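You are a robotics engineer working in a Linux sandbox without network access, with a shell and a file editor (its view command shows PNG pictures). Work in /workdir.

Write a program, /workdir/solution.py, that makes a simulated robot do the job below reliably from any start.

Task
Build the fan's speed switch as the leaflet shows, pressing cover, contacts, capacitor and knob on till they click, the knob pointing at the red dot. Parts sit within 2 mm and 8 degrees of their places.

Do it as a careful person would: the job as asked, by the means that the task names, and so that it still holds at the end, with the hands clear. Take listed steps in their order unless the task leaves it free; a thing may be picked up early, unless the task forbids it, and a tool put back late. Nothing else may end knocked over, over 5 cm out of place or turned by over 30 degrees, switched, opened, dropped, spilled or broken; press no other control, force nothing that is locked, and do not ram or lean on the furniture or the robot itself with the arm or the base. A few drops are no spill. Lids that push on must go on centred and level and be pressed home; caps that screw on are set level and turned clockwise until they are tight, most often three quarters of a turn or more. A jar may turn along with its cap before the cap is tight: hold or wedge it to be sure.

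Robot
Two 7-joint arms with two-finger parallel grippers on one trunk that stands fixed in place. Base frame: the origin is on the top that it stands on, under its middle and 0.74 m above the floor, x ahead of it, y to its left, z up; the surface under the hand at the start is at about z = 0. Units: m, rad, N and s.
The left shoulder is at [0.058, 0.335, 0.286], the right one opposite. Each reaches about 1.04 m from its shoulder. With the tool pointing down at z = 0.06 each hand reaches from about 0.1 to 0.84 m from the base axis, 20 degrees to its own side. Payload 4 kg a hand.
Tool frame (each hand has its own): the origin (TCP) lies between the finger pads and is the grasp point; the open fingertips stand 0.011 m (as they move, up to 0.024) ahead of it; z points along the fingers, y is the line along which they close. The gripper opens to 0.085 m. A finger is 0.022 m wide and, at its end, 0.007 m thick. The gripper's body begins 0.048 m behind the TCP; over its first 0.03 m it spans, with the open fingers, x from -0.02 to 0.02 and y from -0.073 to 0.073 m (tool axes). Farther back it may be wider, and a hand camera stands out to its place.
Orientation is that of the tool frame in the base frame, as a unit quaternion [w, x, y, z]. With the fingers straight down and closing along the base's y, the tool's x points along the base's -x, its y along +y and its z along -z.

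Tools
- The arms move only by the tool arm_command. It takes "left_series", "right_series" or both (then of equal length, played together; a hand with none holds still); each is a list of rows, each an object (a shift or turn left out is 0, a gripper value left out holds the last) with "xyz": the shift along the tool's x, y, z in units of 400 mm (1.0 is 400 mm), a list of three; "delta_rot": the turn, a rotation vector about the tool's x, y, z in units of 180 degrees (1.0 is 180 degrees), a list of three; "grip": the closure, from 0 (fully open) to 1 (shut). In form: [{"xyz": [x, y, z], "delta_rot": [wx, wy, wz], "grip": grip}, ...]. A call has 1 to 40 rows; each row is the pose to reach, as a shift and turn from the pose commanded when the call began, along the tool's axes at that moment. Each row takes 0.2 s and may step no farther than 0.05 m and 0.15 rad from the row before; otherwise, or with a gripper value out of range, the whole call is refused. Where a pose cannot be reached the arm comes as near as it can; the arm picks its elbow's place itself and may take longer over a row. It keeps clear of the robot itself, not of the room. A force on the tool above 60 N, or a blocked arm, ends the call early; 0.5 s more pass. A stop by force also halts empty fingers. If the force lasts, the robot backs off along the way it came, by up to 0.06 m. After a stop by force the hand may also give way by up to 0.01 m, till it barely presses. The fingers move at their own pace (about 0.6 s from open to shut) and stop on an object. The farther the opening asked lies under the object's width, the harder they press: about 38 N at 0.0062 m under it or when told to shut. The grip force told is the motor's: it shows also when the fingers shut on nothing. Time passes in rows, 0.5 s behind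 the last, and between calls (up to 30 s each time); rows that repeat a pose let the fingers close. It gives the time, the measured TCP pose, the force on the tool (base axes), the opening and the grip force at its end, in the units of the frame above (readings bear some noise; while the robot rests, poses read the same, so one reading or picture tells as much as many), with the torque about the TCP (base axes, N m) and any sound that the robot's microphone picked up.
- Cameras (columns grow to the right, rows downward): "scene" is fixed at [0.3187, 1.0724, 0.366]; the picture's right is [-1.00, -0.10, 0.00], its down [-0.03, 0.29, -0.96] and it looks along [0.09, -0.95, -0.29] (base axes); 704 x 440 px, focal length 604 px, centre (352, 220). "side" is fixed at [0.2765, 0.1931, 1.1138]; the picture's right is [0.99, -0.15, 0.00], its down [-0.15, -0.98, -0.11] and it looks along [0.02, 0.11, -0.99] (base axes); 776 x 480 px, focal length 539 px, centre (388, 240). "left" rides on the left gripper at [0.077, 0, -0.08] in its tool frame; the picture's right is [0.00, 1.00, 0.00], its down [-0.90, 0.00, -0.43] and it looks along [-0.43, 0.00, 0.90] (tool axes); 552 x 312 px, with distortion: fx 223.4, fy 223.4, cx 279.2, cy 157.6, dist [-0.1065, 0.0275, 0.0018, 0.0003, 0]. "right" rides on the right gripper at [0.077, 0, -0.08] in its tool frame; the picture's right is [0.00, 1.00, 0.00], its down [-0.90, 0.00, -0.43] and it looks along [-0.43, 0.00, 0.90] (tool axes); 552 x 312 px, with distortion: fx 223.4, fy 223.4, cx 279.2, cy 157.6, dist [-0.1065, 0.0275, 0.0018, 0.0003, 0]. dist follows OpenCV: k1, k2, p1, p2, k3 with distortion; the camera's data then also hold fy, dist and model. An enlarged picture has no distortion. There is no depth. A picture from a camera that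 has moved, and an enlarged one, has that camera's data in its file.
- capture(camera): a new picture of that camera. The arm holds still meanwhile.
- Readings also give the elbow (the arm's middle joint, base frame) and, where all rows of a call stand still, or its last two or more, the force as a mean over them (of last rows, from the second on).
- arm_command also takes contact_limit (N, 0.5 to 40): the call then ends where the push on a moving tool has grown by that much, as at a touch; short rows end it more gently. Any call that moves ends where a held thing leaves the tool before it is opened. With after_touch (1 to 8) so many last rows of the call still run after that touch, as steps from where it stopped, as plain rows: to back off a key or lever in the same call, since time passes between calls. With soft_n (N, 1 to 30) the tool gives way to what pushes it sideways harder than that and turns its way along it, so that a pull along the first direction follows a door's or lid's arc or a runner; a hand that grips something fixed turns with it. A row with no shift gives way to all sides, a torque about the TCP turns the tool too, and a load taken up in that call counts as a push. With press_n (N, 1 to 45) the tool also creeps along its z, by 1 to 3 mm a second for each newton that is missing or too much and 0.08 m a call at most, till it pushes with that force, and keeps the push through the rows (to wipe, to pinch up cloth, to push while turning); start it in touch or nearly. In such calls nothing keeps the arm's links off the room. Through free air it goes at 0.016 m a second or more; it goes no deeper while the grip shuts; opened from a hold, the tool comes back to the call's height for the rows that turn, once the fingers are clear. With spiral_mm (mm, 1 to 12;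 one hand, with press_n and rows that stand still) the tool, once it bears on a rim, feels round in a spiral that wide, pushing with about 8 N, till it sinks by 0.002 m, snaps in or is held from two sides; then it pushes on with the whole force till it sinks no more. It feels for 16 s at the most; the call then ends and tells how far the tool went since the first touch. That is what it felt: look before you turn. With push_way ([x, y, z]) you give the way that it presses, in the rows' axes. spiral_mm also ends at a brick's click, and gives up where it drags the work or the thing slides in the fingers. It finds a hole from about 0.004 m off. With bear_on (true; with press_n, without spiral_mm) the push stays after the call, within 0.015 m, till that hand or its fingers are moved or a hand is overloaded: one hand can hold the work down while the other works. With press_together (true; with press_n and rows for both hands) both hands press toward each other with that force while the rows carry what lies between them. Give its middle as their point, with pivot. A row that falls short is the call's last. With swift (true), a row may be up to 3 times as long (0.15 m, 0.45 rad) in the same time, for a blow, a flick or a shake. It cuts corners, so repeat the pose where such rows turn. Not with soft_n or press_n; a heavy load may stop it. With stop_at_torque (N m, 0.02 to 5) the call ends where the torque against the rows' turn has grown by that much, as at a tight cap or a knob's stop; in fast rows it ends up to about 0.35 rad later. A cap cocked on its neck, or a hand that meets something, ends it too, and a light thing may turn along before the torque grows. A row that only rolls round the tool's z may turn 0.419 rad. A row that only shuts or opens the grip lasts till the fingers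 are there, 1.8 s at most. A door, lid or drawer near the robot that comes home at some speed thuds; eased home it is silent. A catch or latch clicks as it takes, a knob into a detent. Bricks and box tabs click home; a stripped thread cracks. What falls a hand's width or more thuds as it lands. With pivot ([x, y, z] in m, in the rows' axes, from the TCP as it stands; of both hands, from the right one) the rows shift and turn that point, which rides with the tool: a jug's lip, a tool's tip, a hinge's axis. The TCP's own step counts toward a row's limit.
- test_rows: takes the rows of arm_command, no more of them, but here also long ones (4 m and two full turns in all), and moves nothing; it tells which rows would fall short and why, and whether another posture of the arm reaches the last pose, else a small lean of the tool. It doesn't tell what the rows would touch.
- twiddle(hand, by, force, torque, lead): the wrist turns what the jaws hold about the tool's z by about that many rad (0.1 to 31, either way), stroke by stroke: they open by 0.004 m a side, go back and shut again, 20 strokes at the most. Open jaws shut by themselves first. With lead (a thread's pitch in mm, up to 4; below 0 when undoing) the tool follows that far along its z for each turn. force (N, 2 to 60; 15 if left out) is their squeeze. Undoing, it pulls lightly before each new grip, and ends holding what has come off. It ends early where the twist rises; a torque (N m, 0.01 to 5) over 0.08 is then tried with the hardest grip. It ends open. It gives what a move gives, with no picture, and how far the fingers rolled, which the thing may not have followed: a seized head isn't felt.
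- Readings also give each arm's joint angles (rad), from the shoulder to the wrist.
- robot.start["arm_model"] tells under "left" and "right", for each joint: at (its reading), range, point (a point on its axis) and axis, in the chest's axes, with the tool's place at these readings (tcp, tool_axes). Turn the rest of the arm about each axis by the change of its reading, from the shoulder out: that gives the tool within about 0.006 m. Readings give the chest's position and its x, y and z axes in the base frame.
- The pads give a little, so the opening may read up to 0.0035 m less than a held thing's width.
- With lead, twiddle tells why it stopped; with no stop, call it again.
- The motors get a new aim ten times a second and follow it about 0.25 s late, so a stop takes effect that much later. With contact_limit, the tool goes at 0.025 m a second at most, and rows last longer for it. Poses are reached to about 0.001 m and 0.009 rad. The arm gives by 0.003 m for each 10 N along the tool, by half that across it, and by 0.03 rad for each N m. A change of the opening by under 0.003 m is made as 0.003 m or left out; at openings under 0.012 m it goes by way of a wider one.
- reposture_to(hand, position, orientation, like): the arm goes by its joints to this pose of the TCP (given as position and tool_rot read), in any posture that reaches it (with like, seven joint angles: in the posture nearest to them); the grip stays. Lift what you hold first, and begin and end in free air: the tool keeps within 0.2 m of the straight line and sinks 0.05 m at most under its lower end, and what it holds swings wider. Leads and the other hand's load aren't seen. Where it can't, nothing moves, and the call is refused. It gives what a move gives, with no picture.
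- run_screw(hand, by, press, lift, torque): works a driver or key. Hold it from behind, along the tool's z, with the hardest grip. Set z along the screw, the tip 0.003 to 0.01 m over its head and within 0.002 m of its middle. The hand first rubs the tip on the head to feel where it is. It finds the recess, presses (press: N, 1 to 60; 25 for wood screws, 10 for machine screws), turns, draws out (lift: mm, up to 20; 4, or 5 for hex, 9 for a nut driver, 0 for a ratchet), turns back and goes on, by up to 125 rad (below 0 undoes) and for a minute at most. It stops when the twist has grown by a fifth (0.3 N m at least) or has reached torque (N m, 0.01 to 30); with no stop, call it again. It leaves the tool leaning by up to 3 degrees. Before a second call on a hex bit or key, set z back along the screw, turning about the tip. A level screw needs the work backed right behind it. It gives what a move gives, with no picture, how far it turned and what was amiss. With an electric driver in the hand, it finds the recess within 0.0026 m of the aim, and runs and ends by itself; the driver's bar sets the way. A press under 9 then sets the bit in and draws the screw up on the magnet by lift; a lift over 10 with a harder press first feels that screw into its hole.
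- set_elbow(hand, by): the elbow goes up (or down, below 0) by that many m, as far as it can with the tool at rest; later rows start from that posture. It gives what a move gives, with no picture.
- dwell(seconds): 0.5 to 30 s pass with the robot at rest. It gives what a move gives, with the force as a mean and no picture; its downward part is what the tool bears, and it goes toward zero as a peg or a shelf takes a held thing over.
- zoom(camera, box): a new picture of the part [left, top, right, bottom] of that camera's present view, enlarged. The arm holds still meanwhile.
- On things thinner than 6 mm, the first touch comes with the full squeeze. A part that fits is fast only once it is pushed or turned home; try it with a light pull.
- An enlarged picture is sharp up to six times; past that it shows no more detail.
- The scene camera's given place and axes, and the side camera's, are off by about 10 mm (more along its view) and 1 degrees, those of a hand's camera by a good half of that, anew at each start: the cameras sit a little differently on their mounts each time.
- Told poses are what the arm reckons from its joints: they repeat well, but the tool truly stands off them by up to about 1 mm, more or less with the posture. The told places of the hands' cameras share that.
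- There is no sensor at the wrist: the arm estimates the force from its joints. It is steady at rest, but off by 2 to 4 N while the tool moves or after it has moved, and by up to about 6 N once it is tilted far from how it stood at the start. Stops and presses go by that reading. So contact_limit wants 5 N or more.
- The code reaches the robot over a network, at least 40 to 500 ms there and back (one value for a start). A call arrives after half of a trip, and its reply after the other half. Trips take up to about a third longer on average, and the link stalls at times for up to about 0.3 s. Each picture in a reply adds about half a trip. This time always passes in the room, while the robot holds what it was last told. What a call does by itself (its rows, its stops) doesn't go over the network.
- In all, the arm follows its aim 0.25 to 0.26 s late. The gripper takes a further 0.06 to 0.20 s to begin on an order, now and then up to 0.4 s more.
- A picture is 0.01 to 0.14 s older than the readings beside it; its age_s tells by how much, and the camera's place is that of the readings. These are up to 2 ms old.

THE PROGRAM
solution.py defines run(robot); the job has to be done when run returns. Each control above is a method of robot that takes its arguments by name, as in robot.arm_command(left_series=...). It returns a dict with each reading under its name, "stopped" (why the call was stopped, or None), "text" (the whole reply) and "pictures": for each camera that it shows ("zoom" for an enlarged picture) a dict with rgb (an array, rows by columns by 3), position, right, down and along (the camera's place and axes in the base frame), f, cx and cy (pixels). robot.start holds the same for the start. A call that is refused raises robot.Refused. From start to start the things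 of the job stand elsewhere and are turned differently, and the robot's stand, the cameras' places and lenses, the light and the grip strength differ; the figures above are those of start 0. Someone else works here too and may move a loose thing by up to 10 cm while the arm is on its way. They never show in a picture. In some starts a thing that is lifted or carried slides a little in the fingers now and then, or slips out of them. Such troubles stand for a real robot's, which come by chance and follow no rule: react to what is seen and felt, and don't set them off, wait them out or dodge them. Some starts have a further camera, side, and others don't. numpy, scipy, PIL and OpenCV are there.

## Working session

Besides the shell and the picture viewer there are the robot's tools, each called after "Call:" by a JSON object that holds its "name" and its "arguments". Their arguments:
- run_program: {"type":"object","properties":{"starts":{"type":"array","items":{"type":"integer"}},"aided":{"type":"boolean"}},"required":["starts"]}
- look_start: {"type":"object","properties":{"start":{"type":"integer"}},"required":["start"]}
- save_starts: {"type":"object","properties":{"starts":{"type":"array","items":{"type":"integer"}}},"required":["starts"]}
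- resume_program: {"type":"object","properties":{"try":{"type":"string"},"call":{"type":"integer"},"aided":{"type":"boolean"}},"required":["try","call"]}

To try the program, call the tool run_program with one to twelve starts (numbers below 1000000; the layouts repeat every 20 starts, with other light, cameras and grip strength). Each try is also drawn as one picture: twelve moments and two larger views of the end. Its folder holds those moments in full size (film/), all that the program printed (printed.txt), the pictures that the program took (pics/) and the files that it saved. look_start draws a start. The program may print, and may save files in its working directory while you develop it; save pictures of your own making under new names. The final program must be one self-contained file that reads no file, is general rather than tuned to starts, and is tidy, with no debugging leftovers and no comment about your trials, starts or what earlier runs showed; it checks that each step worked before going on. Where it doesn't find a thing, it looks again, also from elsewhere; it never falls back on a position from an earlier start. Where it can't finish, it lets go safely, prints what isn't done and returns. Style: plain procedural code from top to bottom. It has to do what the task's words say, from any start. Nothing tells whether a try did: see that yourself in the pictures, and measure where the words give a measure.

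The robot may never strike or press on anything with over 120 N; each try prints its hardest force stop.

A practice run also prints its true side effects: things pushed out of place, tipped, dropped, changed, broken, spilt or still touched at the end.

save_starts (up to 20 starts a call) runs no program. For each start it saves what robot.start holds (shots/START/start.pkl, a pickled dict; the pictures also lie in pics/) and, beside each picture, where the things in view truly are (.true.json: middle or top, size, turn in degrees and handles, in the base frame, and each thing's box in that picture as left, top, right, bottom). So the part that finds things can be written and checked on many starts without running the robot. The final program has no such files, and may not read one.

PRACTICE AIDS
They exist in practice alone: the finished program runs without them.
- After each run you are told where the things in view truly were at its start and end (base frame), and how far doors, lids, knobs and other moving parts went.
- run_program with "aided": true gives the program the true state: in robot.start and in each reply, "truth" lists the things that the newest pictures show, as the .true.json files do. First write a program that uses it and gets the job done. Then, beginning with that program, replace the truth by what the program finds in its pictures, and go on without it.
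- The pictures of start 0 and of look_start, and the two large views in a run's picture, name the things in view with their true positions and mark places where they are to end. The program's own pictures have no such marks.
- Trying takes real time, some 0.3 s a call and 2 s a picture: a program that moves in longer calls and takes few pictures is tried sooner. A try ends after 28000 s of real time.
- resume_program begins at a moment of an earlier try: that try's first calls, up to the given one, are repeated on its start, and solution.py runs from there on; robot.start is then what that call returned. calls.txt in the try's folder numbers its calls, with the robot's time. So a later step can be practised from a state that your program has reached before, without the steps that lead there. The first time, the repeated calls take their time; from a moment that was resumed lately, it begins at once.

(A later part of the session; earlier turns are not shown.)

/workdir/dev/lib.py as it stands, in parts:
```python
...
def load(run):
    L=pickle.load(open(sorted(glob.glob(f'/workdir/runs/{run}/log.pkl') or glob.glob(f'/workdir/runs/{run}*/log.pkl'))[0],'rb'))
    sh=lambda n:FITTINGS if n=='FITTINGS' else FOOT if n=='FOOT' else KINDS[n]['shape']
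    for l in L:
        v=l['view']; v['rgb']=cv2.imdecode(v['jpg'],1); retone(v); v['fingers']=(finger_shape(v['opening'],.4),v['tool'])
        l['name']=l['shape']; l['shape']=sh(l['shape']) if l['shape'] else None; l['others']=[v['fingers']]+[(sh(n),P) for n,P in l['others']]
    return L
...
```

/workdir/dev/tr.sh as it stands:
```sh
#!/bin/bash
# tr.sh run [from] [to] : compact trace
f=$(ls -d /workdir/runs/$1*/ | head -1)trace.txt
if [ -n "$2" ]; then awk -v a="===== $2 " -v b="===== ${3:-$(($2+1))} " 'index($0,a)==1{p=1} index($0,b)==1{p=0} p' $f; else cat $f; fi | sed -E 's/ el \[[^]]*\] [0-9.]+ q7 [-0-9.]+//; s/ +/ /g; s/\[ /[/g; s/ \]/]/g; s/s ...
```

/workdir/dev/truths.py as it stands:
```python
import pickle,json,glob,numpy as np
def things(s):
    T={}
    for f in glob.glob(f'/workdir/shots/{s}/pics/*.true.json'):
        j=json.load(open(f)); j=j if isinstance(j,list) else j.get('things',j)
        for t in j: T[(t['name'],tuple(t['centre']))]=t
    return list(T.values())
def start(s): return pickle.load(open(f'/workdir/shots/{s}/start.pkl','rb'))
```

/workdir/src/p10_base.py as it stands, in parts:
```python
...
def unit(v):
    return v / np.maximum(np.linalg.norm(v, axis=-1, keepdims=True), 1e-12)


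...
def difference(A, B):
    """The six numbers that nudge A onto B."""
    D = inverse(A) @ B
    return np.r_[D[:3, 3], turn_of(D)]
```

Call:
{"name": "run_program", "arguments": {"starts": [421,434,437,439,424,438]}}

```text
start 421: the program ran to its end; ended at 640 s after 440 calls; force stops 0; side effects: none; picture: runs/025_start421/film.png
truly, at the start (base frame, m): weighted fan foot middle [0.232, -0.088, 0.025], turned -101.0 degrees; key spring middle [0.155, 0.219, 0.011], turned -88.0 degrees; red switch key middle [0.219, 0.133, 0.017], turned -88.0 degrees; key spring middle [0.156, 0.175, 0.011], turned -88.0 degrees; white switch key middle [0.217, 0.221, 0.017], turned -88.0 degrees; key spring middle [0.157, 0.131, 0.011], turned -88.0 degrees; yellow switch key middle [0.221, 0.089, 0.017], turned -88.0 degrees; key spring middle [0.159, 0.087, 0.011], turned -88.0 degrees; blue switch key middle [0.218, 0.177, 0.017], turned -88.0 degrees; latch bar middle [0.291, 0.158, 0.012], turned -88.0 degrees; contact block middle [0.168, -0.269, 0.016], turned -90.0 degrees; contact block middle [0.168, -0.325, 0.016], turned -90.0 degrees; contact block middle [0.168, -0.381, 0.016], turned -90.0 degrees; switch cover middle [0.3, -0.325, 0.014], turned -90.0 degrees; capacitor middle [0.224, -0.281, 0.019], turned -90.0 degrees; timer knob middle [0.224, -0.369, 0.013], turned -90.0 degrees
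truly, at the end (base frame, m): weighted fan foot middle [0.232, -0.088, 0.025], turned -101.0 degrees; key spring middle [0.181, -0.119, 0.031], turned -126.0 degrees; red switch key middle [0.196, -0.042, 0.05], turned -101.0 degrees; key spring middle [0.186, -0.094, 0.031], turned -133.0 degrees; white switch key middle [0.191, -0.068, 0.05], turned -101.0 degrees; key spring middle [0.195, -0.042, 0.031], turned -130.0 degrees; yellow switch key middle [0.186, -0.093, 0.05], turned -101.0 degrees; key spring middle [0.191, -0.068, 0.031], turned -132.0 degrees; blue switch key middle [0.181, -0.119, 0.05], turned -101.0 degrees; latch bar middle [0.213, -0.085, 0.032], turned -101.0 degrees; contact block middle [0.168, -0.268, 0.016], turned -91.0 degrees; contact block middle [0.165, -0.324, 0.016], turned -91.0 degrees; contact block middle [0.249, -0.079, 0.036], turned -101.0 degrees; switch cover middle [0.197, -0.082, 0.034], turned -100.0 degrees; capacitor middle [0.224, -0.281, 0.019], turned -90.0 degrees; timer knob middle [0.224, -0.369, 0.013], turned -90.0 degrees
Trying again: the contact does not snap in.
Trying again: the contact is not in its place.
Trying again: the contact could not be brought over its place.
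Trying again: the contact could not be brought over its place.
Trying again: the contact could not be brought over its place.
Trying again: the contact could not be brought over its place.
Trying again: the contact could not be brought over its place.
Stopped: the contact could not be found or fitted. Not done: contact, contact, contact, capacitor, knob.

start 434: the program ran to its end; ended at 544 s after 390 calls; force stops 0; side effects: none; picture: runs/025_start434/film.png
truly, at the start (base frame, m): weighted fan foot middle [0.187, 0.129, 0.025], turned -89.0 degrees; red switch key middle [0.251, 0.34, 0.017], turned -92.0 degrees; white switch key middle [0.253, 0.428, 0.017], turned -92.0 degrees; yellow switch key middle [0.25, 0.296, 0.017], turned -92.0 degrees; key spring middle [0.188, 0.298, 0.011], turned -92.0 degrees; blue switch key middle [0.252, 0.384, 0.017], turned -92.0 degrees; latch bar middle [0.324, 0.36, 0.012], turned -92.0 degrees; contact block middle [0.161, -0.069, 0.016], turned -94.0 degrees; contact block middle [0.157, -0.125, 0.016], turned -94.0 degrees; contact block middle [0.153, -0.181, 0.016], turned -94.0 degrees; switch cover middle [0.289, -0.134, 0.014], turned -94.0 degrees; capacitor middle [0.216, -0.085, 0.019], turned -94.0 degrees; timer knob middle [0.21, -0.173, 0.013], turned -94.0 degrees; switch leaflet middle [0.499, 0.124, 0.133], turned -92.0 degrees; key tray middle [0.262, 0.362, 0.006], turned -92.0 degrees; contact tray middle [0.229, -0.13, 0.006], turned -94.0 degrees
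truly, at the end (base frame, m): weighted fan foot middle [0.187, 0.129, 0.025], turned -89.0 degrees; key spring middle [0.144, 0.09, 0.031], turned -2.0 degrees; red switch key middle [0.143, 0.167, 0.05], turned -88.0 degrees; key spring middle [0.144, 0.114, 0.031], turned -89.0 degrees; white switch key middle [0.143, 0.141, 0.05], turned -89.0 degrees; key spring middle [0.143, 0.168, 0.031], turned -62.0 degrees; yellow switch key middle [0.143, 0.115, 0.05], turned -89.0 degrees; key spring middle [0.143, 0.141, 0.031], turned -61.0 degrees; blue switch key middle [0.144, 0.089, 0.05], turned -89.0 degrees; latch bar middle [0.168, 0.129, 0.032], turned -89.0 degrees; contact block middle [0.2, 0.09, 0.036], turned -88.0 degrees; contact block middle [0.199, 0.142, 0.036], turned -89.0 degrees; contact block middle [0.2, 0.116, 0.036], turned -89.0 degrees; switch cover middle [0.151, 0.128, 0.034], turned -89.0 degrees; capacitor middle [0.236, 0.186, 0.038], turned -89.0 degrees; timer knob middle [0.241, 0.072, 0.034], turned -89.0 degrees
Trying again: the spring is not where it was.
The speed switch is built.

start 437: the program ran to its end; ended at 554 s after 343 calls; force stops 0; side effects: none; picture: runs/025_start437/film.png
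truly, at the start (base frame, m): weighted fan foot middle [0.232, -0.101, 0.025], turned -87.0 degrees; key spring middle [0.156, 0.215, 0.011], turned -88.0 degrees; red switch key middle [0.221, 0.129, 0.017], turned -88.0 degrees; key spring middle [0.157, 0.171, 0.011], turned -88.0 degrees; white switch key middle [0.218, 0.217, 0.017], turned -88.0 degrees; key spring middle [0.159, 0.127, 0.011], turned -88.0 degrees; yellow switch key middle [0.222, 0.085, 0.017], turned -88.0 degrees; key spring middle [0.161, 0.083, 0.011], turned -88.0 degrees; blue switch key middle [0.219, 0.173, 0.017], turned -88.0 degrees; latch bar middle [0.292, 0.154, 0.012], turned -88.0 degrees; contact block middle [0.168, -0.269, 0.016], turned -90.0 degrees; contact block middle [0.168, -0.325, 0.016], turned -90.0 degrees; contact block middle [0.168, -0.381, 0.016], turned -90.0 degrees; switch cover middle [0.3, -0.325, 0.014], turned -90.0 degrees; capacitor middle [0.224, -0.281, 0.019], turned -90.0 degrees; timer knob middle [0.224, -0.369, 0.013], turned -90.0 degrees
truly, at the end (base frame, m): weighted fan foot middle [0.232, -0.101, 0.025], turned -87.0 degrees; key spring middle [0.189, -0.117, 0.031], turned -114.0 degrees; red switch key middle [0.186, -0.065, 0.05], turned -87.0 degrees; key spring middle [0.188, -0.091, 0.031], turned -112.0 degrees; white switch key middle [0.188, -0.091, 0.05], turned -87.0 degrees; key spring middle [0.186, -0.065, 0.031], turned -115.0 degrees; yellow switch key middle [0.189, -0.117, 0.05], turned -87.0 degrees; key spring middle [0.191, -0.143, 0.031], turned -112.0 degrees; blue switch key middle [0.19, -0.143, 0.05], turned -87.0 degrees; latch bar middle [0.213, -0.102, 0.032], turned -87.0 degrees; contact block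 middle [0.246, -0.139, 0.036], turned -88.0 degrees; contact block middle [0.245, -0.113, 0.036], turned -87.0 degrees; contact block middle [0.244, -0.087, 0.036], turned -87.0 degrees; switch cover middle [0.196, -0.103, 0.034], turned -87.0 degrees; capacitor middle [0.279, -0.042, 0.038], turned -87.0 degrees; timer knob middle [0.287, -0.156, 0.034], turned -86.0 degrees
The speed switch is built.

start 439: the program ran to its end; ended at 548 s after 384 calls; force stops 1, the hardest at 60 N; side effects: none; picture: runs/025_start439/film.png
truly, at the start (base frame, m): weighted fan foot middle [0.188, 0.124, 0.025], turned -99.0 degrees; key spring middle [0.185, 0.429, 0.011], turned -90.0 degrees; red switch key middle [0.247, 0.341, 0.017], turned -90.0 degrees; key spring middle [0.185, 0.385, 0.011], turned -90.0 degrees; white switch key middle [0.247, 0.429, 0.017], turned -90.0 degrees; key spring middle [0.185, 0.341, 0.011], turned -90.0 degrees; yellow switch key middle [0.247, 0.297, 0.017], turned -90.0 degrees; key spring middle [0.185, 0.297, 0.011], turned -90.0 degrees; blue switch key middle [0.247, 0.385, 0.017], turned -90.0 degrees; latch bar middle [0.319, 0.363, 0.012], turned -90.0 degrees; contact block middle [0.167, -0.068, 0.016], turned -88.0 degrees; contact block middle [0.169, -0.124, 0.016], turned -88.0 degrees; contact block middle [0.171, -0.18, 0.016], turned -88.0 degrees; switch cover middle [0.301, -0.119, 0.014], turned -88.0 degrees; capacitor middle [0.223, -0.078, 0.019], turned -88.0 degrees; timer knob middle [0.226, -0.166, 0.013], turned -88.0 degrees
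truly, at the end (base frame, m): weighted fan foot middle [0.188, 0.124, 0.025], turned -99.0 degrees; key spring middle [0.138, 0.092, 0.031], turned -96.0 degrees; red switch key middle [0.15, 0.169, 0.05], turned -99.0 degrees; key spring middle [0.15, 0.169, 0.031], turned -100.0 degrees; white switch key middle [0.146, 0.143, 0.05], turned -99.0 degrees; key spring middle [0.142, 0.118, 0.031], turned -97.0 degrees; yellow switch key middle [0.142, 0.117, 0.05], turned -99.0 degrees; key spring middle [0.146, 0.143, 0.031], turned -66.0 degrees; blue switch key middle [0.138, 0.092, 0.05], turned -99.0 degrees; latch bar middle [0.168, 0.127, 0.032], turned -99.0 degrees; contact block middle [0.193, 0.083, 0.036], turned -98.0 degrees; contact block middle [0.201, 0.135, 0.036], turned -99.0 degrees; contact block middle [0.197, 0.109, 0.036], turned -99.0 degrees; switch cover middle [0.152, 0.129, 0.034], turned -99.0 degrees; capacitor middle [0.246, 0.171, 0.039], turned -99.0 degrees; timer knob middle [0.23, 0.058, 0.034], turned -98.0 degrees
The speed switch is built.

start 424: the program ran to its end; ended at 557 s after 391 calls; force stops 0; side effects: none; picture: runs/025_start424/film.png
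truly, at the start (base frame, m): weighted fan foot middle [0.214, -0.085, 0.025], turned -84.0 degrees; key spring middle [0.153, 0.223, 0.011], turned -86.0 degrees; red switch key middle [0.221, 0.139, 0.017], turned -86.0 degrees; key spring middle [0.156, 0.179, 0.011], turned -86.0 degrees; white switch key middle [0.215, 0.227, 0.017], turned -86.0 degrees; key spring middle [0.159, 0.135, 0.011], turned -86.0 degrees; yellow switch key middle [0.224, 0.096, 0.017], turned -86.0 degrees; key spring middle [0.162, 0.091, 0.011], turned -86.0 degrees; blue switch key middle [0.218, 0.183, 0.017], turned -86.0 degrees; latch bar middle [0.291, 0.166, 0.012], turned -86.0 degrees; contact block middle [0.173, -0.262, 0.016], turned -91.0 degrees; contact block middle [0.172, -0.318, 0.016], turned -91.0 degrees; contact block middle [0.172, -0.374, 0.016], turned -91.0 degrees; switch cover middle [0.304, -0.32, 0.014], turned -91.0 degrees; capacitor middle [0.229, -0.275, 0.019], turned -91.0 degrees; timer knob middle [0.228, -0.363, 0.013], turned -91.0 degrees
truly, at the end (base frame, m): weighted fan foot middle [0.212, -0.085, 0.025], turned -85.0 degrees; red switch key middle [0.165, -0.049, 0.05], turned -86.0 degrees; white switch key middle [0.167, -0.075, 0.05], turned -86.0 degrees; yellow switch key middle [0.169, -0.101, 0.05], turned -86.0 degrees; blue switch key middle [0.171, -0.127, 0.05], turned -85.0 degrees; latch bar middle [0.192, -0.086, 0.032], turned -85.0 degrees; contact block middle [0.225, -0.097, 0.036], turned -86.0 degrees; contact block middle [0.223, -0.071, 0.036], turned -86.0 degrees; contact block middle [0.227, -0.123, 0.036], turned -86.0 degrees; switch cover middle [0.176, -0.088, 0.034], turned -86.0 degrees; capacitor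 middle [0.257, -0.025, 0.039], turned -85.0 degrees; timer knob middle [0.268, -0.138, 0.034], turned -84.0 degrees; contact tray middle [0.244, -0.319, 0.006], turned -91.0 degrees; switch leaflet middle [0.515, -0.079, 0.133], turned -90.0 degrees; key tray middle [0.229, 0.162, 0.006], turned -86.0 degrees
Trying again: the spring does not go in.
The speed switch is built.

start 438: the program ran to its end; ended at 14 s after 7 calls; force stops 0; side effects: none; picture: runs/025_start438/film.png
truly, at the start (base frame, m): weighted fan foot middle [0.368, -0.184, 0.025], turned -56.0 degrees; key spring middle [0.127, 0.005, 0.011], turned -44.0 degrees; red switch key middle [0.234, -0.011, 0.017], turned -44.0 degrees; key spring middle [0.159, -0.026, 0.011], turned -44.0 degrees; white switch key middle [0.17, 0.05, 0.017], turned -44.0 degrees; key spring middle [0.191, -0.056, 0.011], turned -44.0 degrees; yellow switch key middle [0.266, -0.041, 0.017], turned -44.0 degrees; key spring middle [0.223, -0.086, 0.011], turned -44.0 degrees; blue switch key middle [0.202, 0.019, 0.017], turned -44.0 degrees; latch bar middle [0.267, 0.056, 0.012], turned -44.0 degrees; contact block middle [0.447, -0.357, 0.016], turned -46.0 degrees; contact block middle [0.486, -0.397, 0.016], turned -46.0 degrees; contact block middle [0.525, -0.437, 0.016], turned -46.0 degrees; switch cover middle [0.581, -0.305, 0.014], turned -46.0 degrees; capacitor middle [0.496, -0.326, 0.019], turned -46.0 degrees; timer knob middle [0.557, -0.39, 0.013], turned -46.0 degrees
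truly, at the end (base frame, m): weighted fan foot middle [0.368, -0.184, 0.025], turned -56.0 degrees; key spring middle [0.127, 0.005, 0.011], turned -44.0 degrees; red switch key middle [0.234, -0.011, 0.017], turned -44.0 degrees; key spring middle [0.159, -0.026, 0.011], turned -44.0 degrees; white switch key middle [0.17, 0.05, 0.017], turned -44.0 degrees; key spring middle [0.191, -0.056, 0.011], turned -44.0 degrees; yellow switch key middle [0.266, -0.041, 0.017], turned -44.0 degrees; key spring middle [0.223, -0.086, 0.011], turned -44.0 degrees; blue switch key middle [0.202, 0.019, 0.017], turned -44.0 degrees; latch bar middle [0.267, 0.056, 0.012], turned -44.0 degrees; contact block middle [0.447, -0.357, 0.016], turned -46.0 degrees; contact block middle [0.486, -0.397, 0.016], turned -46.0 degrees; contact block middle [0.525, -0.437, 0.016], turned -46.0 degrees; switch cover middle [0.581, -0.305, 0.014], turned -46.0 degrees; capacitor middle [0.496, -0.326, 0.019], turned -46.0 degrees; timer knob middle [0.557, -0.39, 0.013], turned -46.0 degrees
Stopped: a move was stopped: stopped in row 2 (left hand): the arm was blocked (forearm on something outside); the commanded pose is now the measured one. Not done: latch bar, spring, spring, spring, spring, red key, white key, yellow key, blue key, cover, contact, contact, contact, capacitor, knob.
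```

```bash
cd /workdir && cat runs/025_start438/trace.txt | cut -c1-460; echo; head -24 runs/024_start418/trace.txt | cut -c1-330; cat runs/025_start438/printed.txt
```

```text
    send l draw_in 2  {'contact_limit': 20} to [361.8 322.3 233.1] err [-0.4  0.3  0.3] F [-0.3, 0.4, 0.5] op 0.085 el [0.173 0.079 0.604] 0.25 q7 -2.117  t 1.7
    send l draw_in 2  {'contact_limit': 20} to [349.9 309.7 222. ] err [ 0.5 -0.2 -0.4] F [0.1, -1.1, 1.0] op 0.085 el [0.157 0.074 0.606] 0.25 q7 -2.058  t 3.4
    send l draw_in 2  {'contact_limit': 20} to [338. 297. 211.] err [-0.7 -0.2  0.3] F [-1.2, 0.3, 0.7] op 0.085 el [0.138 0.07  0.608] 0.25 q7 -1.993  t 5.0
    send l draw_in 2  {'contact_limit': 20} to [326.1 284.3 200. ] err [-0.1  0.4 -0.3] F [-1.1, -0.3, 1.0] op 0.085 el [0.123 0.067 0.609] 0.25 q7 -1.937  t 6.7
    send r draw_in 11   to [ 326.1 -284.3  200. ] err [ 0.3  0.3 -0.3] F [0.7, -1.8, 0.4] op 0.085 el [ 0.085 -0.324  0.706] 0.00 q7 -2.098  t 9.6
   reposture_to  [-0.995, -0.375, -0.763, 2.175, -0.405, 1.108, -2.173] [-0.032, 0.201, 0.676] stopped (left hand): the arm was blocked; the commanded pose is now the measured one 12.9
    send l park 6   to [330. 330. 200.] err [-24.5 -47.8  64.8] F [-0.8, -1.7, 2.4] op 0.085 el [-0.027  0.208  0.679] 0.14 q7 -2.152 ['the left forearm leant on something, up to 50 N', 'hardest press of base, trunk or arm so far: 46 N', 'stops so far: 2', 'stopped in row 2 (left hand): the arm was blocked (forearm on something outside); the commanded pose is now the measured one'] t 13.9
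!!! TROUBLE travel a move was stopped: stopped in row 2 (left hand): the arm was blocked (forearm on something outside); the commanded pose is now the measured one
real 14 s

    send l draw_in 2  {'contact_limit': 20} to [354.2 264.  243.6] err [-0.3  0.3  0.1] F [3.1, -0.5, 1.7] op 0.0851 el [0.105 0.089 0.628] 0.23 q7 -2.398  t 1.6
    send l draw_in 2  {'contact_limit': 20} to [344.9 270.8 229.1] err [ 0.3 -0.7  0.2] F [1.0, -1.5, 0.7] op 0.0851 el [0.1   0.098 0.635] 0.22 q7 -2.285  t 3.3
   set_elbow -0.01429999999999998 [-1.798, -0.616, -1.36, 2.046, -0.625, 1.302, -2.243] [0.1061, 0.0859, 0.625] None 4.4
    send l draw_in 2  {'contact_limit': 20} to [335.5 277.5 214.6] err [-0.2  0.6 -0.3] F [1.7, -0.7, 2.9] op 0.0851 el [0.103 0.098 0.634] 0.22 q7 -2.122  t 6.1
   set_elbow -0.012900000000000023 [-1.808, -0.625, -1.353, 2.107, -0.644, 1.258, -2.075] [0.109, 0.0829, 0.6239] None 7.2
    send l draw_in 2  {'contact_limit': 20} to [326.1 284.3 200. ] err [-0.4 -0.1 -0.1] F [1.6, -0.2, 2.9] op 0.0851 el [0.107 0.096 0.632] 0.22 q7 -1.957  t 8.8
   set_elbow -0.01090000000000002 [-1.824, -0.635, -1.353, 2.162, -0.665, 1.222, -1.906] [0.114, 0.0809, 0.621] None 9.9
   set_elbow 0.0040000000000000036 [-1.824, -0.634, -1.353, 2.162, -0.665, 1.222, -1.908] [0.114, 0.0809, 0.621] None 10.9
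    send r draw_in 2  {'contact_limit': 20} to [ 425.6 -420.5  251.2] err [0.5 0.2 0.2] F [-0.7, 0.6, 0.4] op 0.0851 el [ 0.185 -0.258  0.681] 0.10 q7 -2.414  t 12.9
    send r draw_in 2  {'contact_limit': 20} to [ 411.4 -401.1  243.9] err [-0.2 -0.  -0.4] F [-0.5, 1.7, -0.5] op 0.0851 el [ 0.164 -0.262  0.688] 0.09 q7 -2.377  t 14.8
   set_elbow -0.014799999999999924 [0.777, 0.377, 1.314, 1.89, -0.394, 1.182, -2.236] [0.182, -0.225, 0.675] None 16.2
    send r draw_in 2  {'contact_limit': 20} to [ 397.2 -381.6  236.6] err [-0.2  0.1  0.2] F [1.7, 0.3, 0.0] op 0.0851 el [ 0.16  -0.226  0.681] 0.12 q7 -2.194  t 18.1
    send r draw_in 2  {'contact_limit': 20} to [ 383.  -362.2  229.2] err [0.1 0.3 0.1] F [1.2, 1.0, 0.0] op 0.0851 el [ 0.138 -0.233  0.688] 0.10 q7 -2.176  t 20.1
   set_elbow -0.015100000000000002 [1.033, 0.382, 1.499, 2.014, -0.422, 1.134, -2.04] [0.153, -0.196, 0.6739] None 21.4
    send r draw_in 2  {'contact_limit': 20} to [ 368.7 -342.7  221.9] err [-0.1  0.1 -0.2] F [-0.5, 0.1, -0.2] op 0.0851 el [ 0.131 -0.199  0.68 ] 0.13 q7 -2.021  t 23.3
    send r draw_in 2  {'contact_limit': 20} to [ 354.5 -323.2  214.6] err [ 0.2 -0.6  0.5] F [1.1, -0.9, -0.5] op 0.0851 el [ 0.111 -0.207  0.685] 0.12 q7 -1.99  t 25.2
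   set_elbow -0.01189999999999991 [1.274, 0.382, 1.628, 2.122, -0.431, 1.082, -1.887] [0.119, -0.178, 0.6739] None 26.4
    send r draw_in 2  {'contact_limit': 20} to [ 340.3 -303.8  207.3] err [-0.6  0.3 -0.3] F [-0.3, 0.7, -0.4] op 0.0851 el [ 0.099 -0.182  0.678] 0.14 q7 -1.854  t 28.4
    send r draw_in 2  {'contact_limit': 20} to [ 326.1 -284.3  200. ] err [ 0.4 -0.6 -0.3] F [0.3, 1.6, 0.0] op 0.0851 el [ 0.082 -0.182  0.679] 0.14 q7 -1.824  t 30.3
   reposture_to  [0.234, 0.061, 0.075, 2.187, -0.007, 0.901, -2.395] [0.086, -0.329, 0.7059] None 35.4
    send r go_over 4 gap 0.0850  to [ 360. -220.  170.] err [0.8 0.5 0.2] F [0.3, 0.8, -0.6] op 0.0851 el [ 0.151 -0.31   0.696] 0.01 q7 -2.365  t 37.3
  locate#0 search_foot FOOT q 0.76 d [   8.1  -21.5    7.3   -8.9   -8.9 -967.5] 1.2s
    send r calibrate 3   to [ 368.1 -191.5  140. ] err [-0.5  0.3 -0.2] F [-1.8, 0.8, -0.9] op 0.0851 el [ 0.186 -0.295  0.686] 0.02 q7 -2.269  t 40.4
  locate#1 calibrate FOOT q 0.74 d [  0.3   1.4   8.2  -3.3 -15.4  37.8] 0.4s
Stopped: a move was stopped: stopped in row 2 (left hand): the arm was blocked (forearm on something outside); the commanded pose is now the measured one. Not done: latch bar, spring, spring, spring, spring, red key, white key, yellow key, blue key, cover, contact, contact, contact, capacitor, knob.
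```

```bash
cd /workdir && dev/tr.sh 025_start421 10 11 | cut -c1-330 | head -90
```

```text
===== 10 contact t 360.5 call 243
 choose pick_up left cost 0.7 gap 24 lean [-0. -0.] rolls [1.45 0.96] 0.3s
 send l pick_up 8 gap 0.0240 to [204.4 -206.5 100.3] err [0. -0.5 -0.5] F [0.2, -0.7, 2.0] op 0.024 t 363.0
 send l pick_up 8 gap 0.0240 to [165.8 -382.4 100.] err [-0.3 -0. 0.1] F [1.3, 0.6, -0.4] op 0.024 t 365.5
 locate#94 sight_part contact q 0.80 d [-1.6 1.2 0.1 -0. -0. -29.5] 0.1s
 send l pick_up 16 cl10 to [167. -380.7 38.1] err [0.5 0.5 -0.2] F [2.6, 1.0, 3.0] op 0.024 t 369.6
 locate#95 sight_part contact q 0.71 d [0.2 -0.4 0.3 0. 0. 1.4] 0.1s
 send l pick_up 2 gap 0.0000 to [167. -380.7 38.1] err [0.7 0.1 0.1] F [2.6, 1.2, 3.2] op 0.0119 t 371.3
 send l hover 9 to [215. -297.8 109.] err [0.2 0.7 0.6] F [1.9, -0.2, 2.4] op 0.0119 t 374.0
 send l hover 8 to [246.5 -78.2 109.] err [-0. 0.2 0.1] F [2.3, -0.1, 0.5] op 0.0119 t 376.2
 locate#96 sight_foot FITTINGS q 0.82 d [-0.1 -0.1 0.5 0.1 -0.1 -3.2] 0.1s
 send l hover 11 cl10 to [246.5 -78.1 70.] err [0.4 -0.2 -0.7] F [3.5, 0.1, 2.3] op 0.0119 t 379.4
 locate#97 hold_in contact q 0.46 d [-0.1 0.6 0. -0.1 -6.5 7.5] 0.0s
 locate#98 hold_in contact q 0.64 d [-0.1 9.6 -1.5 635.7 -7.4 4.8] 0.1s
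 hold [4.5 -0.1 3.3] [-6.5 335.8 -5.8]
 locate#99 sight_foot FITTINGS q 0.82 d [-0.4 -0. -0.2 0.1 -0. -0.8] 0.1s
 send l set_in 10 cl10 to [254.3 -79.7 59.6] err [1.2 -0.3 1.5] F [2.3, 0.7, 5.9] op 0.0119 t 382.6
 out [0.3 1.3 0.9 2.5 -6.4 -1.1] True False
 out [0.3 1.3 0.9 2.5 -6.4 -1.1] True False
 send l let_go 2 gap 0.0151 to [254.3 -79.7 59.6] err [0.1 0.2 -0.5] F [2.3, -0.5, 2.0] op 0.0149 t 383.8
 send l lift_clear 6 to [254.3 -79.7 100.] err [0.6 -0.2 0.] F [1.2, 0.6, -2.1] op 0.0149 t 385.6
 locate#100 sits_right contact q 0.40 d [-0. 0. 0.8 -3. -6.8 -38.2] 0.1s
 locate#101 sits_right contact q 0.44 d [0.2 3.5 1.5 0.9 -4.6 5.9] 0.1s
 sits False
 send l go_over 6 gap 0.0850 to [246.5 -79.3 100.] err [1.1 -0.1 0.1] F [2.9, -1.7, 1.5] op 0.0853 t 388.2
 send l go_over 6 gap 0.0850 to [238.7 -78.8 100.] err [-0.1 -0.4 0.] F [2.5, 0.3, 0.4] op 0.0853 t 390.0
 set_elbow 0.09999999999999998 [0.904, 0.674, -0.232, 1.667, -0.014, 0.942, 0.363] [0.226, 0.128, 0.616] None 390.9
 send l go_over 6 gap 0.0850 to [230.9 -78.4 100.] err [-0. -0.2 -0.3] F [2.2, 0.3, 1.2] op 0.0853 t 392.8
 set_elbow 0.09999999999999998 [0.965, 0.634, -0.202, 1.728, 0.016, 0.869, 0.932] [0.206, 0.1288, 0.6259] None 394.0
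 send l go_over 6 gap 0.0850 to [223.2 -78. 100.] err [0.1 0.3 0.6] F [0.8, -1.0, -0.4] op 0.0853 t 395.8
 send l go_over 6 gap 0.0850 to [215.5 -77.5 100.] err [-0.2 -0.2 -0.7] F [1.3, 0.9, 0.1] op 0.0853 t 397.6
 set_elbow 0.09999999999999998 [0.986, 0.59, -0.318, 1.834, 0.257, 0.754, 1.89] [0.1929, 0.139, 0.6362] None 398.8
 locate#102 sight_foot FITTINGS q 0.77 d [0.5 -0.1 -0.5 0. 0.2 1.8] 0.1s
 locate#103 sits_right contact q 0.44 d [0. 0. 3.5 1.4 13.1 8.9] 0.1s
 locate#104 sits_right contact q 0.45 d [0.3 2. 2.2 0.9 -2.7 -2.6] 0.1s
 sits True
 choose press_home left cost 0.8 gap 0 lean [0. 0.] rolls [-2.19] 0.3s
 send l press_home 4 gap 0.0000 to [245.3 -78. 100.] err [0.3 0.4 -0.1] F [0.8, -0.4, 1.3] op 0.0 t 401.9
 locate#105 sight_foot FITTINGS q 0.78 d [-0.2 0.2 -0. 0.2 -0.1 -0.6] 0.1s
 send l press_home 14 cl7 to [245.5 -77.9 63.6] err [1. -0.3 9.1] F [2.8, -0.9, -1.0] op 0.0 ["TOUCH row 13] t 405.4
 send l press_home 5 {'press_n': 16} to [245.5 -77.9 72.7] err [-1.2 1.2 -4.3] F [0.9, 1.3, 18.1] op 0.0 t 407.1
 send l press_home 5 {'press_n': 26} to [243.6 -74.3 59.3] err [0.4 -2.3 8.9] F [1.1, 2.3, 27.7] op 0.0 t 408.7
 send l press_home 5 {'press_n': 36} to [243. -72.9 54.3] err [0.9 -3.5 13.8] F [0.4, 2.1, 38.9] op 0.0 t 410.3
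 send l press_home 5 {'press_n': 45} to [242.4 -71.2 48.6] err [1.4 -5.2 19.4] F [-1.2, 3.7, 47.0] op 0.0 t 411.9
 send l do_step 4 to [241.7 -69. 40.5] err [2.1 -7.3 27.4] F [-1.5, 4.3, 54.4] op 0.0 t 413.4
 send l lift_clear 7 to [241.7 -69. 100.] err [1.8 -0.5 -0.5] F [2.9, -0.5, -0.4] op 0.0 t 415.4
!!! TROUBLE press_home the contact does not snap in
 locate#106 sits_right contact q 0.28 d [0.1 0. 2.9 -1. -19.4 -18.8] 0.1s
 locate#107 sits_right contact q 0.48 d [-0.4 -0.4 6.7 -10.7 -24.1 -8.2] 0.1s
 sits False
 send l go_over 10 gap 0.0850 to [252.5 -71.8 100.] err [0.7 -0.9 -0.7] F [1.7, 0.1, 1.7] op 0.0848 t 419.6
 send l go_over 10 gap 0.0850 to [264. -74.9 100.] err [-0.1 0.2 -0.2] F [1.4, 0.3, 0.9] op 0.0848 t 422.2
 send l go_over 10 gap 0.0850 to [275.5 -77.9 100.] err [0. -0. 0.1] F [2.0, 1.2, 0.7] op 0.0848 t 424.8
 set_elbow 0.09999999999999998 [1.33, 0.621, 0.37, 1.758, -0.29, 0.82, -0.637] [0.125, 0.0909, 0.6261] None 426.1
 locate#108 sight_foot FITTINGS q 0.82 d [-0.2 -0.2 0.5 0.1 -0.2 -1.] 0.2s
 locate#109 sits_right contact q 0.36 d [-0. 0. 1.3 -11.6 -15.4 10.7] 0.1s
 locate#110 sits_right contact q 0.39 d [-0.3 5.1 1.6 10.5 -2.1 0.5] 0.1s
 sits False
 send l go_over 2 gap 0.0850 to [275.3 -77.6 100.] err [0.2 -0.2 0.2] F [2.0, 0.6, -0.5] op 0.0848 t 428.1
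 locate#111 sight_foot FITTINGS q 0.82 d [0.1 0.3 -0.1 0.1 -0.1 -0.1] 0.2s
 locate#112 sits_right contact q 0.35 d [-0. 0. 1.2 -11.5 -11.9 14.6] 0.1s
 locate#113 sits_right contact q 0.41 d [-0.3 4.1 0.1 16.5 -2.4 -7.4] 0.1s
 sits False
!!! TROUBLE do_step the contact is not in its place
 choose pick_up left cost 0.7 gap 24 lean [0. -0.] rolls [1.38 0.95] 0.5s
 send l pick_up 8 gap 0.0240 to [165.5 -269.8 100.] err [-0.1 -0.1 -0.8] F [1.8, -1.7, -0.3] op 0.024 t 431.4
 locate#114 sight_part contact q 0.69 d [-0.7 0.8 0.1 -0. 0. 0.6] 0.2s
 send l pick_up 16 cl10 to [166.3 -269.1 38.1] err [0.9 -0. -0.2] F [3.5, 0.6, 4.0] op 0.024 t 435.6
 locate#115 sight_part contact q 0.68 d [-0.2 0.1 0.2 0.1 0. 8.5] 0.1s
 send l pick_up 2 gap 0.0000 to [166.3 -269.1 38.1] err [0.8 -0.1 0.1] F [3.6, 0.6, 4.1] op 0.0119 t 437.3
 send l hover 12 to [246.4 -78. 109.1] err [-0.6 0.7 -0.5] F [3.3, 0.0, 0.9] op 0.0119 t 440.4
 locate#116 sight_foot FITTINGS q 0.74 d [-0.1 0. 0.1 0.1 -0.1 0.7] 0.1s
 send l hover 11 cl10 to [246.4 -77.8 69.9] err [0.7 -0.2 8.3] F [2.0, 0.2, 3.0] op 0.0119 ["TOUCH row 11] t 443.5
 send l lift_clear 5 to [246.4 -77.8 109.1] err [0.5 -0.2 0.2] F [3.0, 1.8, -0.3] op 0.0119 t 445.1
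 locate#117 hold_in contact q 0.50 d [-0.4 0.3 0. 0. 5.5 18.8] 0.1s
 locate#118 hold_in contact q 0.67 d [-0.4 5.2 -0.7 316.7 3.2 15.5] 0.1s
 hold [0.3 -0.4 -0.] [5.5 0. -18.8]
 send l hover 2 to [246.1 -78. 109.1] err [-0.1 0.6 -0.2] F [3.5, 1.4, -0.2] op 0.0119 t 446.5
 locate#119 sight_foot FITTINGS q 0.73 d [0.2 -0. 0.1 0.1 -0.1 -0.4] 0.2s
 send l hover 11 cl10 to [246.1 -78.2 70.1] err [-0.1 -0. 7.8] F [1.4, 1.2, 2.9] op 0.0119 ["TOUCH row 10] t 449.5
 send l lift_clear 5 to [246.1 -78.2 109.1] err [0.1 0.1 0.4] F [1.6, 1.3, -1.0] op 0.0119 t 451.1
 locate#120 hold_in contact q 0.72 d [0.2 0.9 -0. 0.1 -10.4 -0.5] 0.0s
 locate#121 hold_in contact q 0.66 d [0.1 4.8 -0.4 304.4 -9.6 -2.9] 0.1s
 hold [0.9 0.2 0.] [-10.4 0.2 0.5]
 send l hover 2 to [245.1 -78.1 109.1] err [-0.4 -0.6 0.2] F [1.6, 1.4, -0.5] op 0.0119 t 452.5
 locate#122 sight_foot FITTINGS q 0.76 d [-0.1 -0.1 -0. 0.1 -0. 0.5] 0.1s
 send l hover 11 cl10 to [245. -78. 70.1] err [0.1 0.3 7.8] F [1.5, -0.2, 2.8] op 0.0119 ["TOUCH row 10] t 455.4
 send l lift_clear 5 to [245. -78. 109.1] err [0.5 -0. 0.2] F [1.4, 0.1, 0.4] op 0.0119 t 457.0
 locate#123 hold_in contact q 0.76 d [0. -0.1 -0. -0.2 0.1 -5.8] 0.0s
 locate#124 hold_in contact q 0.75 d [0.1 4.2 0.7 299.5 -4.5 -7.2] 0.1s
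```

View /workdir/runs/025_start438/film.png

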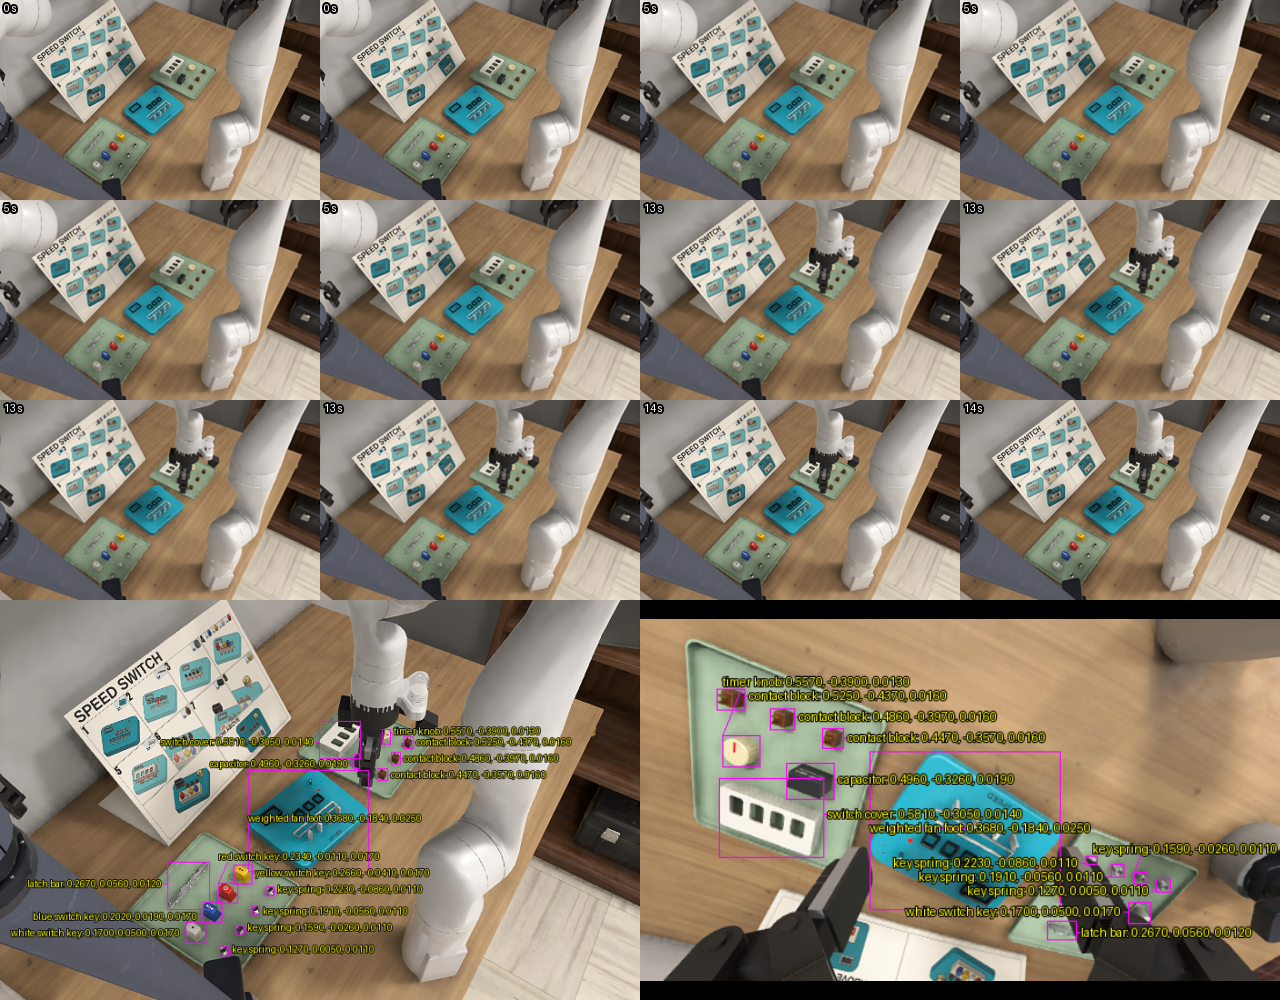

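```bash
cd /workdir && cat dev/show.py; OMP_NUM_THREADS=1 python dev/show.py 3 1 025_start421:95,97,98,100,103,106,109,117,120
```

```text
exec(open('/workdir/dev/lib.py').read())
# show.py cols scale run:idx,idx ... [raw]
cols=int(sys.argv[1]); k=float(sys.argv[2]); raw='raw' in sys.argv; ims=[]
for a in sys.argv[3:]:
    if a=='raw': continue
    run,idx=a.split(':'); L=load(run)
    idx=[i for i,l in enumerate(L) if l['tag']==idx] if idx[0].isalpha() else eval('['+idx+']')
    for i in idx:
        l=L[i]; im=draw(l['view'],l['shape'],l['T'],l['others'],k=k) if l['shape'] is not None and not raw else cv2.resize(l['view']['rgb'][...,::-1],None,fx=k,fy=k,interpolation=cv2.INTER_AREA if k<1 else cv2.INTER_CUBIC)
        ims.append(label(im,f"{run}:{i} {l['tag']} {l['q']:.2f}"))
tile(ims,cols)
```

View /workdir/dev/m.png

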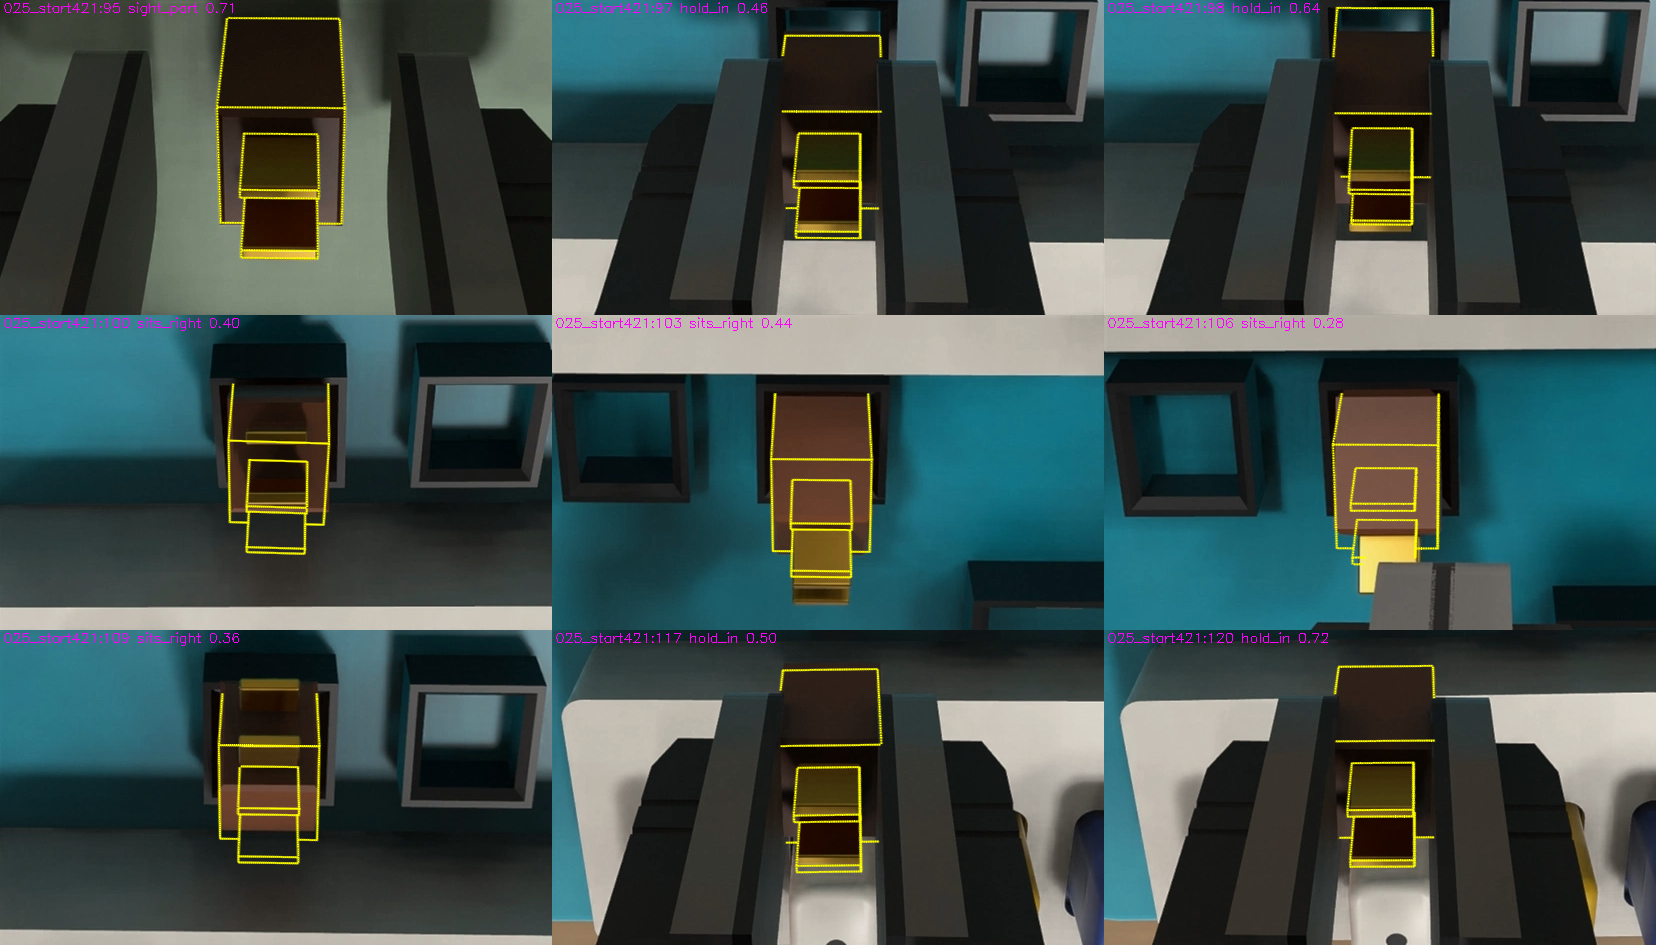

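```bash
cd /workdir && cat > dev/t_out.py <<'E'
exec(open('/workdir/dev/lib.py').read())
import re,collections
D=collections.defaultdict(list)
for d in sorted(glob.glob('/workdir/runs/02[45]*/')):
    L=pickle.load(open(d+'log.pkl','rb')); lines=open(d+'trace.txt').read().split('\n'); idx=[]
    for ln in lines:
        m=re.match(r'  locate#(\d+) hold_in',ln)
        if m: idx.append(int(m[1]))
        if ln.startswith('  out') and len(idx)>=2:
            a,b=L[idx[-2]],L[idx[-1]]; idx=[]
            o=np.array(re.findall(r'-?\d+\.\d*',ln)[:3],float); df=difference(a['T'],b['T'])[:3]*1e3
            R=a['T'][:3,:3].T@a['view']['tool'][:3,0]; R[2]=0; R=unit(R)   # toward the camera, in the part's axes
            D[a['shape'].split()[-1]].append((o@R,df@R,df[2],o[2],b['q']-a['q'],d[-4:-1]))
for k,v in D.items():
    g=np.array([x[:5] for x in v]); print(k,len(v),'mean out/slid-x/slid-z/outz',g[:,:4].mean(0),'sd',g[:,:4].std(0),'corr x %.2f z %.2f'%(np.corrcoef(g[:,0],g[:,1])[0,1],np.corrcoef(g[:,2],g[:,3])[0,1]))
    if k in('cover','capacitor','knob','bar'):
        for x in v: print('    ',x[5],np.array(x[:5]))
E
OMP_NUM_THREADS=1 python dev/t_out.py
```

```text
bar 11 mean out/slid-x/slid-z/outz [ 0.181 -0.093 -2.191  0.155] sd [0.292 0.639 2.92  0.946] corr x -0.11 z 0.15
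     401 [-0.198  0.108  0.258 -0.7   -0.01 ]
     404 [ 0.6   -0.522 -1.981  0.7    0.083]
     407 [ 0.199  0.57  -7.322 -0.    -0.086]
     414 [ 0.298 -0.194 -1.065 -0.     0.018]
     418 [ 0.501  0.041  0.011 -0.7   -0.006]
     419 [ 0.1   -0.122 -0.566 -0.1    0.04 ]
     421 [-0.105 -1.734 -4.952 -0.3   -0.013]
     424 [ 0.101 -0.133  0.211 -0.3    0.011]
     434 [-0.3    0.786 -7.824 -0.    -0.031]
     437 [0.2   0.45  0.397 2.9   0.008]
     439 [ 0.6   -0.277 -1.264  0.2    0.011]
spring 45 mean out/slid-x/slid-z/outz [ 0.227 -0.984 -0.435  6.049] sd [ 0.35   0.751  0.559 10.493] corr x 0.02 z 0.01
key 44 mean out/slid-x/slid-z/outz [ 0.42  -0.493 -0.852  1.245] sd [0.354 0.272 0.489 2.866] corr x -0.66 z 0.05
cover 11 mean out/slid-x/slid-z/outz [ 0.327 -0.178 -0.619  1.4  ] sd [0.375 0.151 0.326 0.475] corr x -0.66 z -0.35
     401 [ 0.199  0.139 -0.18   0.8    0.034]
     404 [ 0.3   -0.109 -0.462  1.1    0.057]
     407 [ 0.302 -0.245 -0.469  1.5    0.027]
     414 [ 0.6   -0.337 -1.196  2.5    0.276]
     418 [ 0.298 -0.276 -1.148  1.2    0.271]
     419 [ 0.1   -0.24  -0.318  1.8    0.02 ]
     421 [ 0.1   -0.003 -0.347  1.6    0.052]
     424 [ 1.203 -0.406 -0.634  1.     0.104]
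     434 [ 0.1   -0.167 -0.473  1.     0.051]
     437 [-0.3   -0.058 -0.606  1.8    0.096]
     439 [ 0.699 -0.253 -0.976  1.1    0.207]
contact 31 mean out/slid-x/slid-z/outz [ 0.078 -0.19  -0.487  3.645] sd [0.419 1.135 0.826 1.876] corr x 0.05 z 0.48
capacitor 11 mean out/slid-x/slid-z/outz [-0.408  0.212 -0.401  5.791] sd [0.41  1.003 0.765 0.912] corr x -0.76 z -0.38
     401 [-0.599  0.133  0.101  5.6   -0.017]
     404 [-0.1   -0.748 -0.17   5.9   -0.121]
     407 [-0.699  0.598  0.258  5.4   -0.023]
     414 [-0.002 -0.229 -1.703  7.2    0.219]
     414 [ 0.098 -0.276 -0.185  5.5    0.011]
     418 [-0.201 -0.415 -0.694  4.8    0.089]
     419 [-0.996  0.797  0.688  7.1   -0.088]
     424 [ 0.104 -0.206 -0.131  5.4    0.064]
     434 [-0.301 -0.271 -0.174  4.2    0.017]
     437 [-0.7   -0.138 -0.404  5.6    0.066]
     439 [-1.092  3.091 -2.001  7.    -0.057]
knob 10 mean out/slid-x/slid-z/outz [ 0.602 -0.985 -0.994  3.3  ] sd [0.392 0.278 0.499 3.304] corr x -0.51 z -0.30
     401 [ 0.866 -1.154 -0.97   2.5    0.046]
     404 [ 0.606 -0.806 -0.651  2.3    0.034]
     407 [ 0.15  -1.332 -1.277 13.1    0.055]
     414 [ 0.111 -0.343 -0.26   1.7    0.011]
     418 [ 1.298 -1.322 -2.146  3.1    0.242]
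     419 [ 0.287 -0.751 -0.61   1.8    0.011]
     424 [ 1.166 -1.064 -1.455  2.6    0.198]
     434 [ 0.432 -1.05  -0.786  1.5    0.052]
     437 [ 0.756 -1.044 -0.935  2.7    0.064]
     439 [ 0.35  -0.98  -0.852  1.7    0.036]
```

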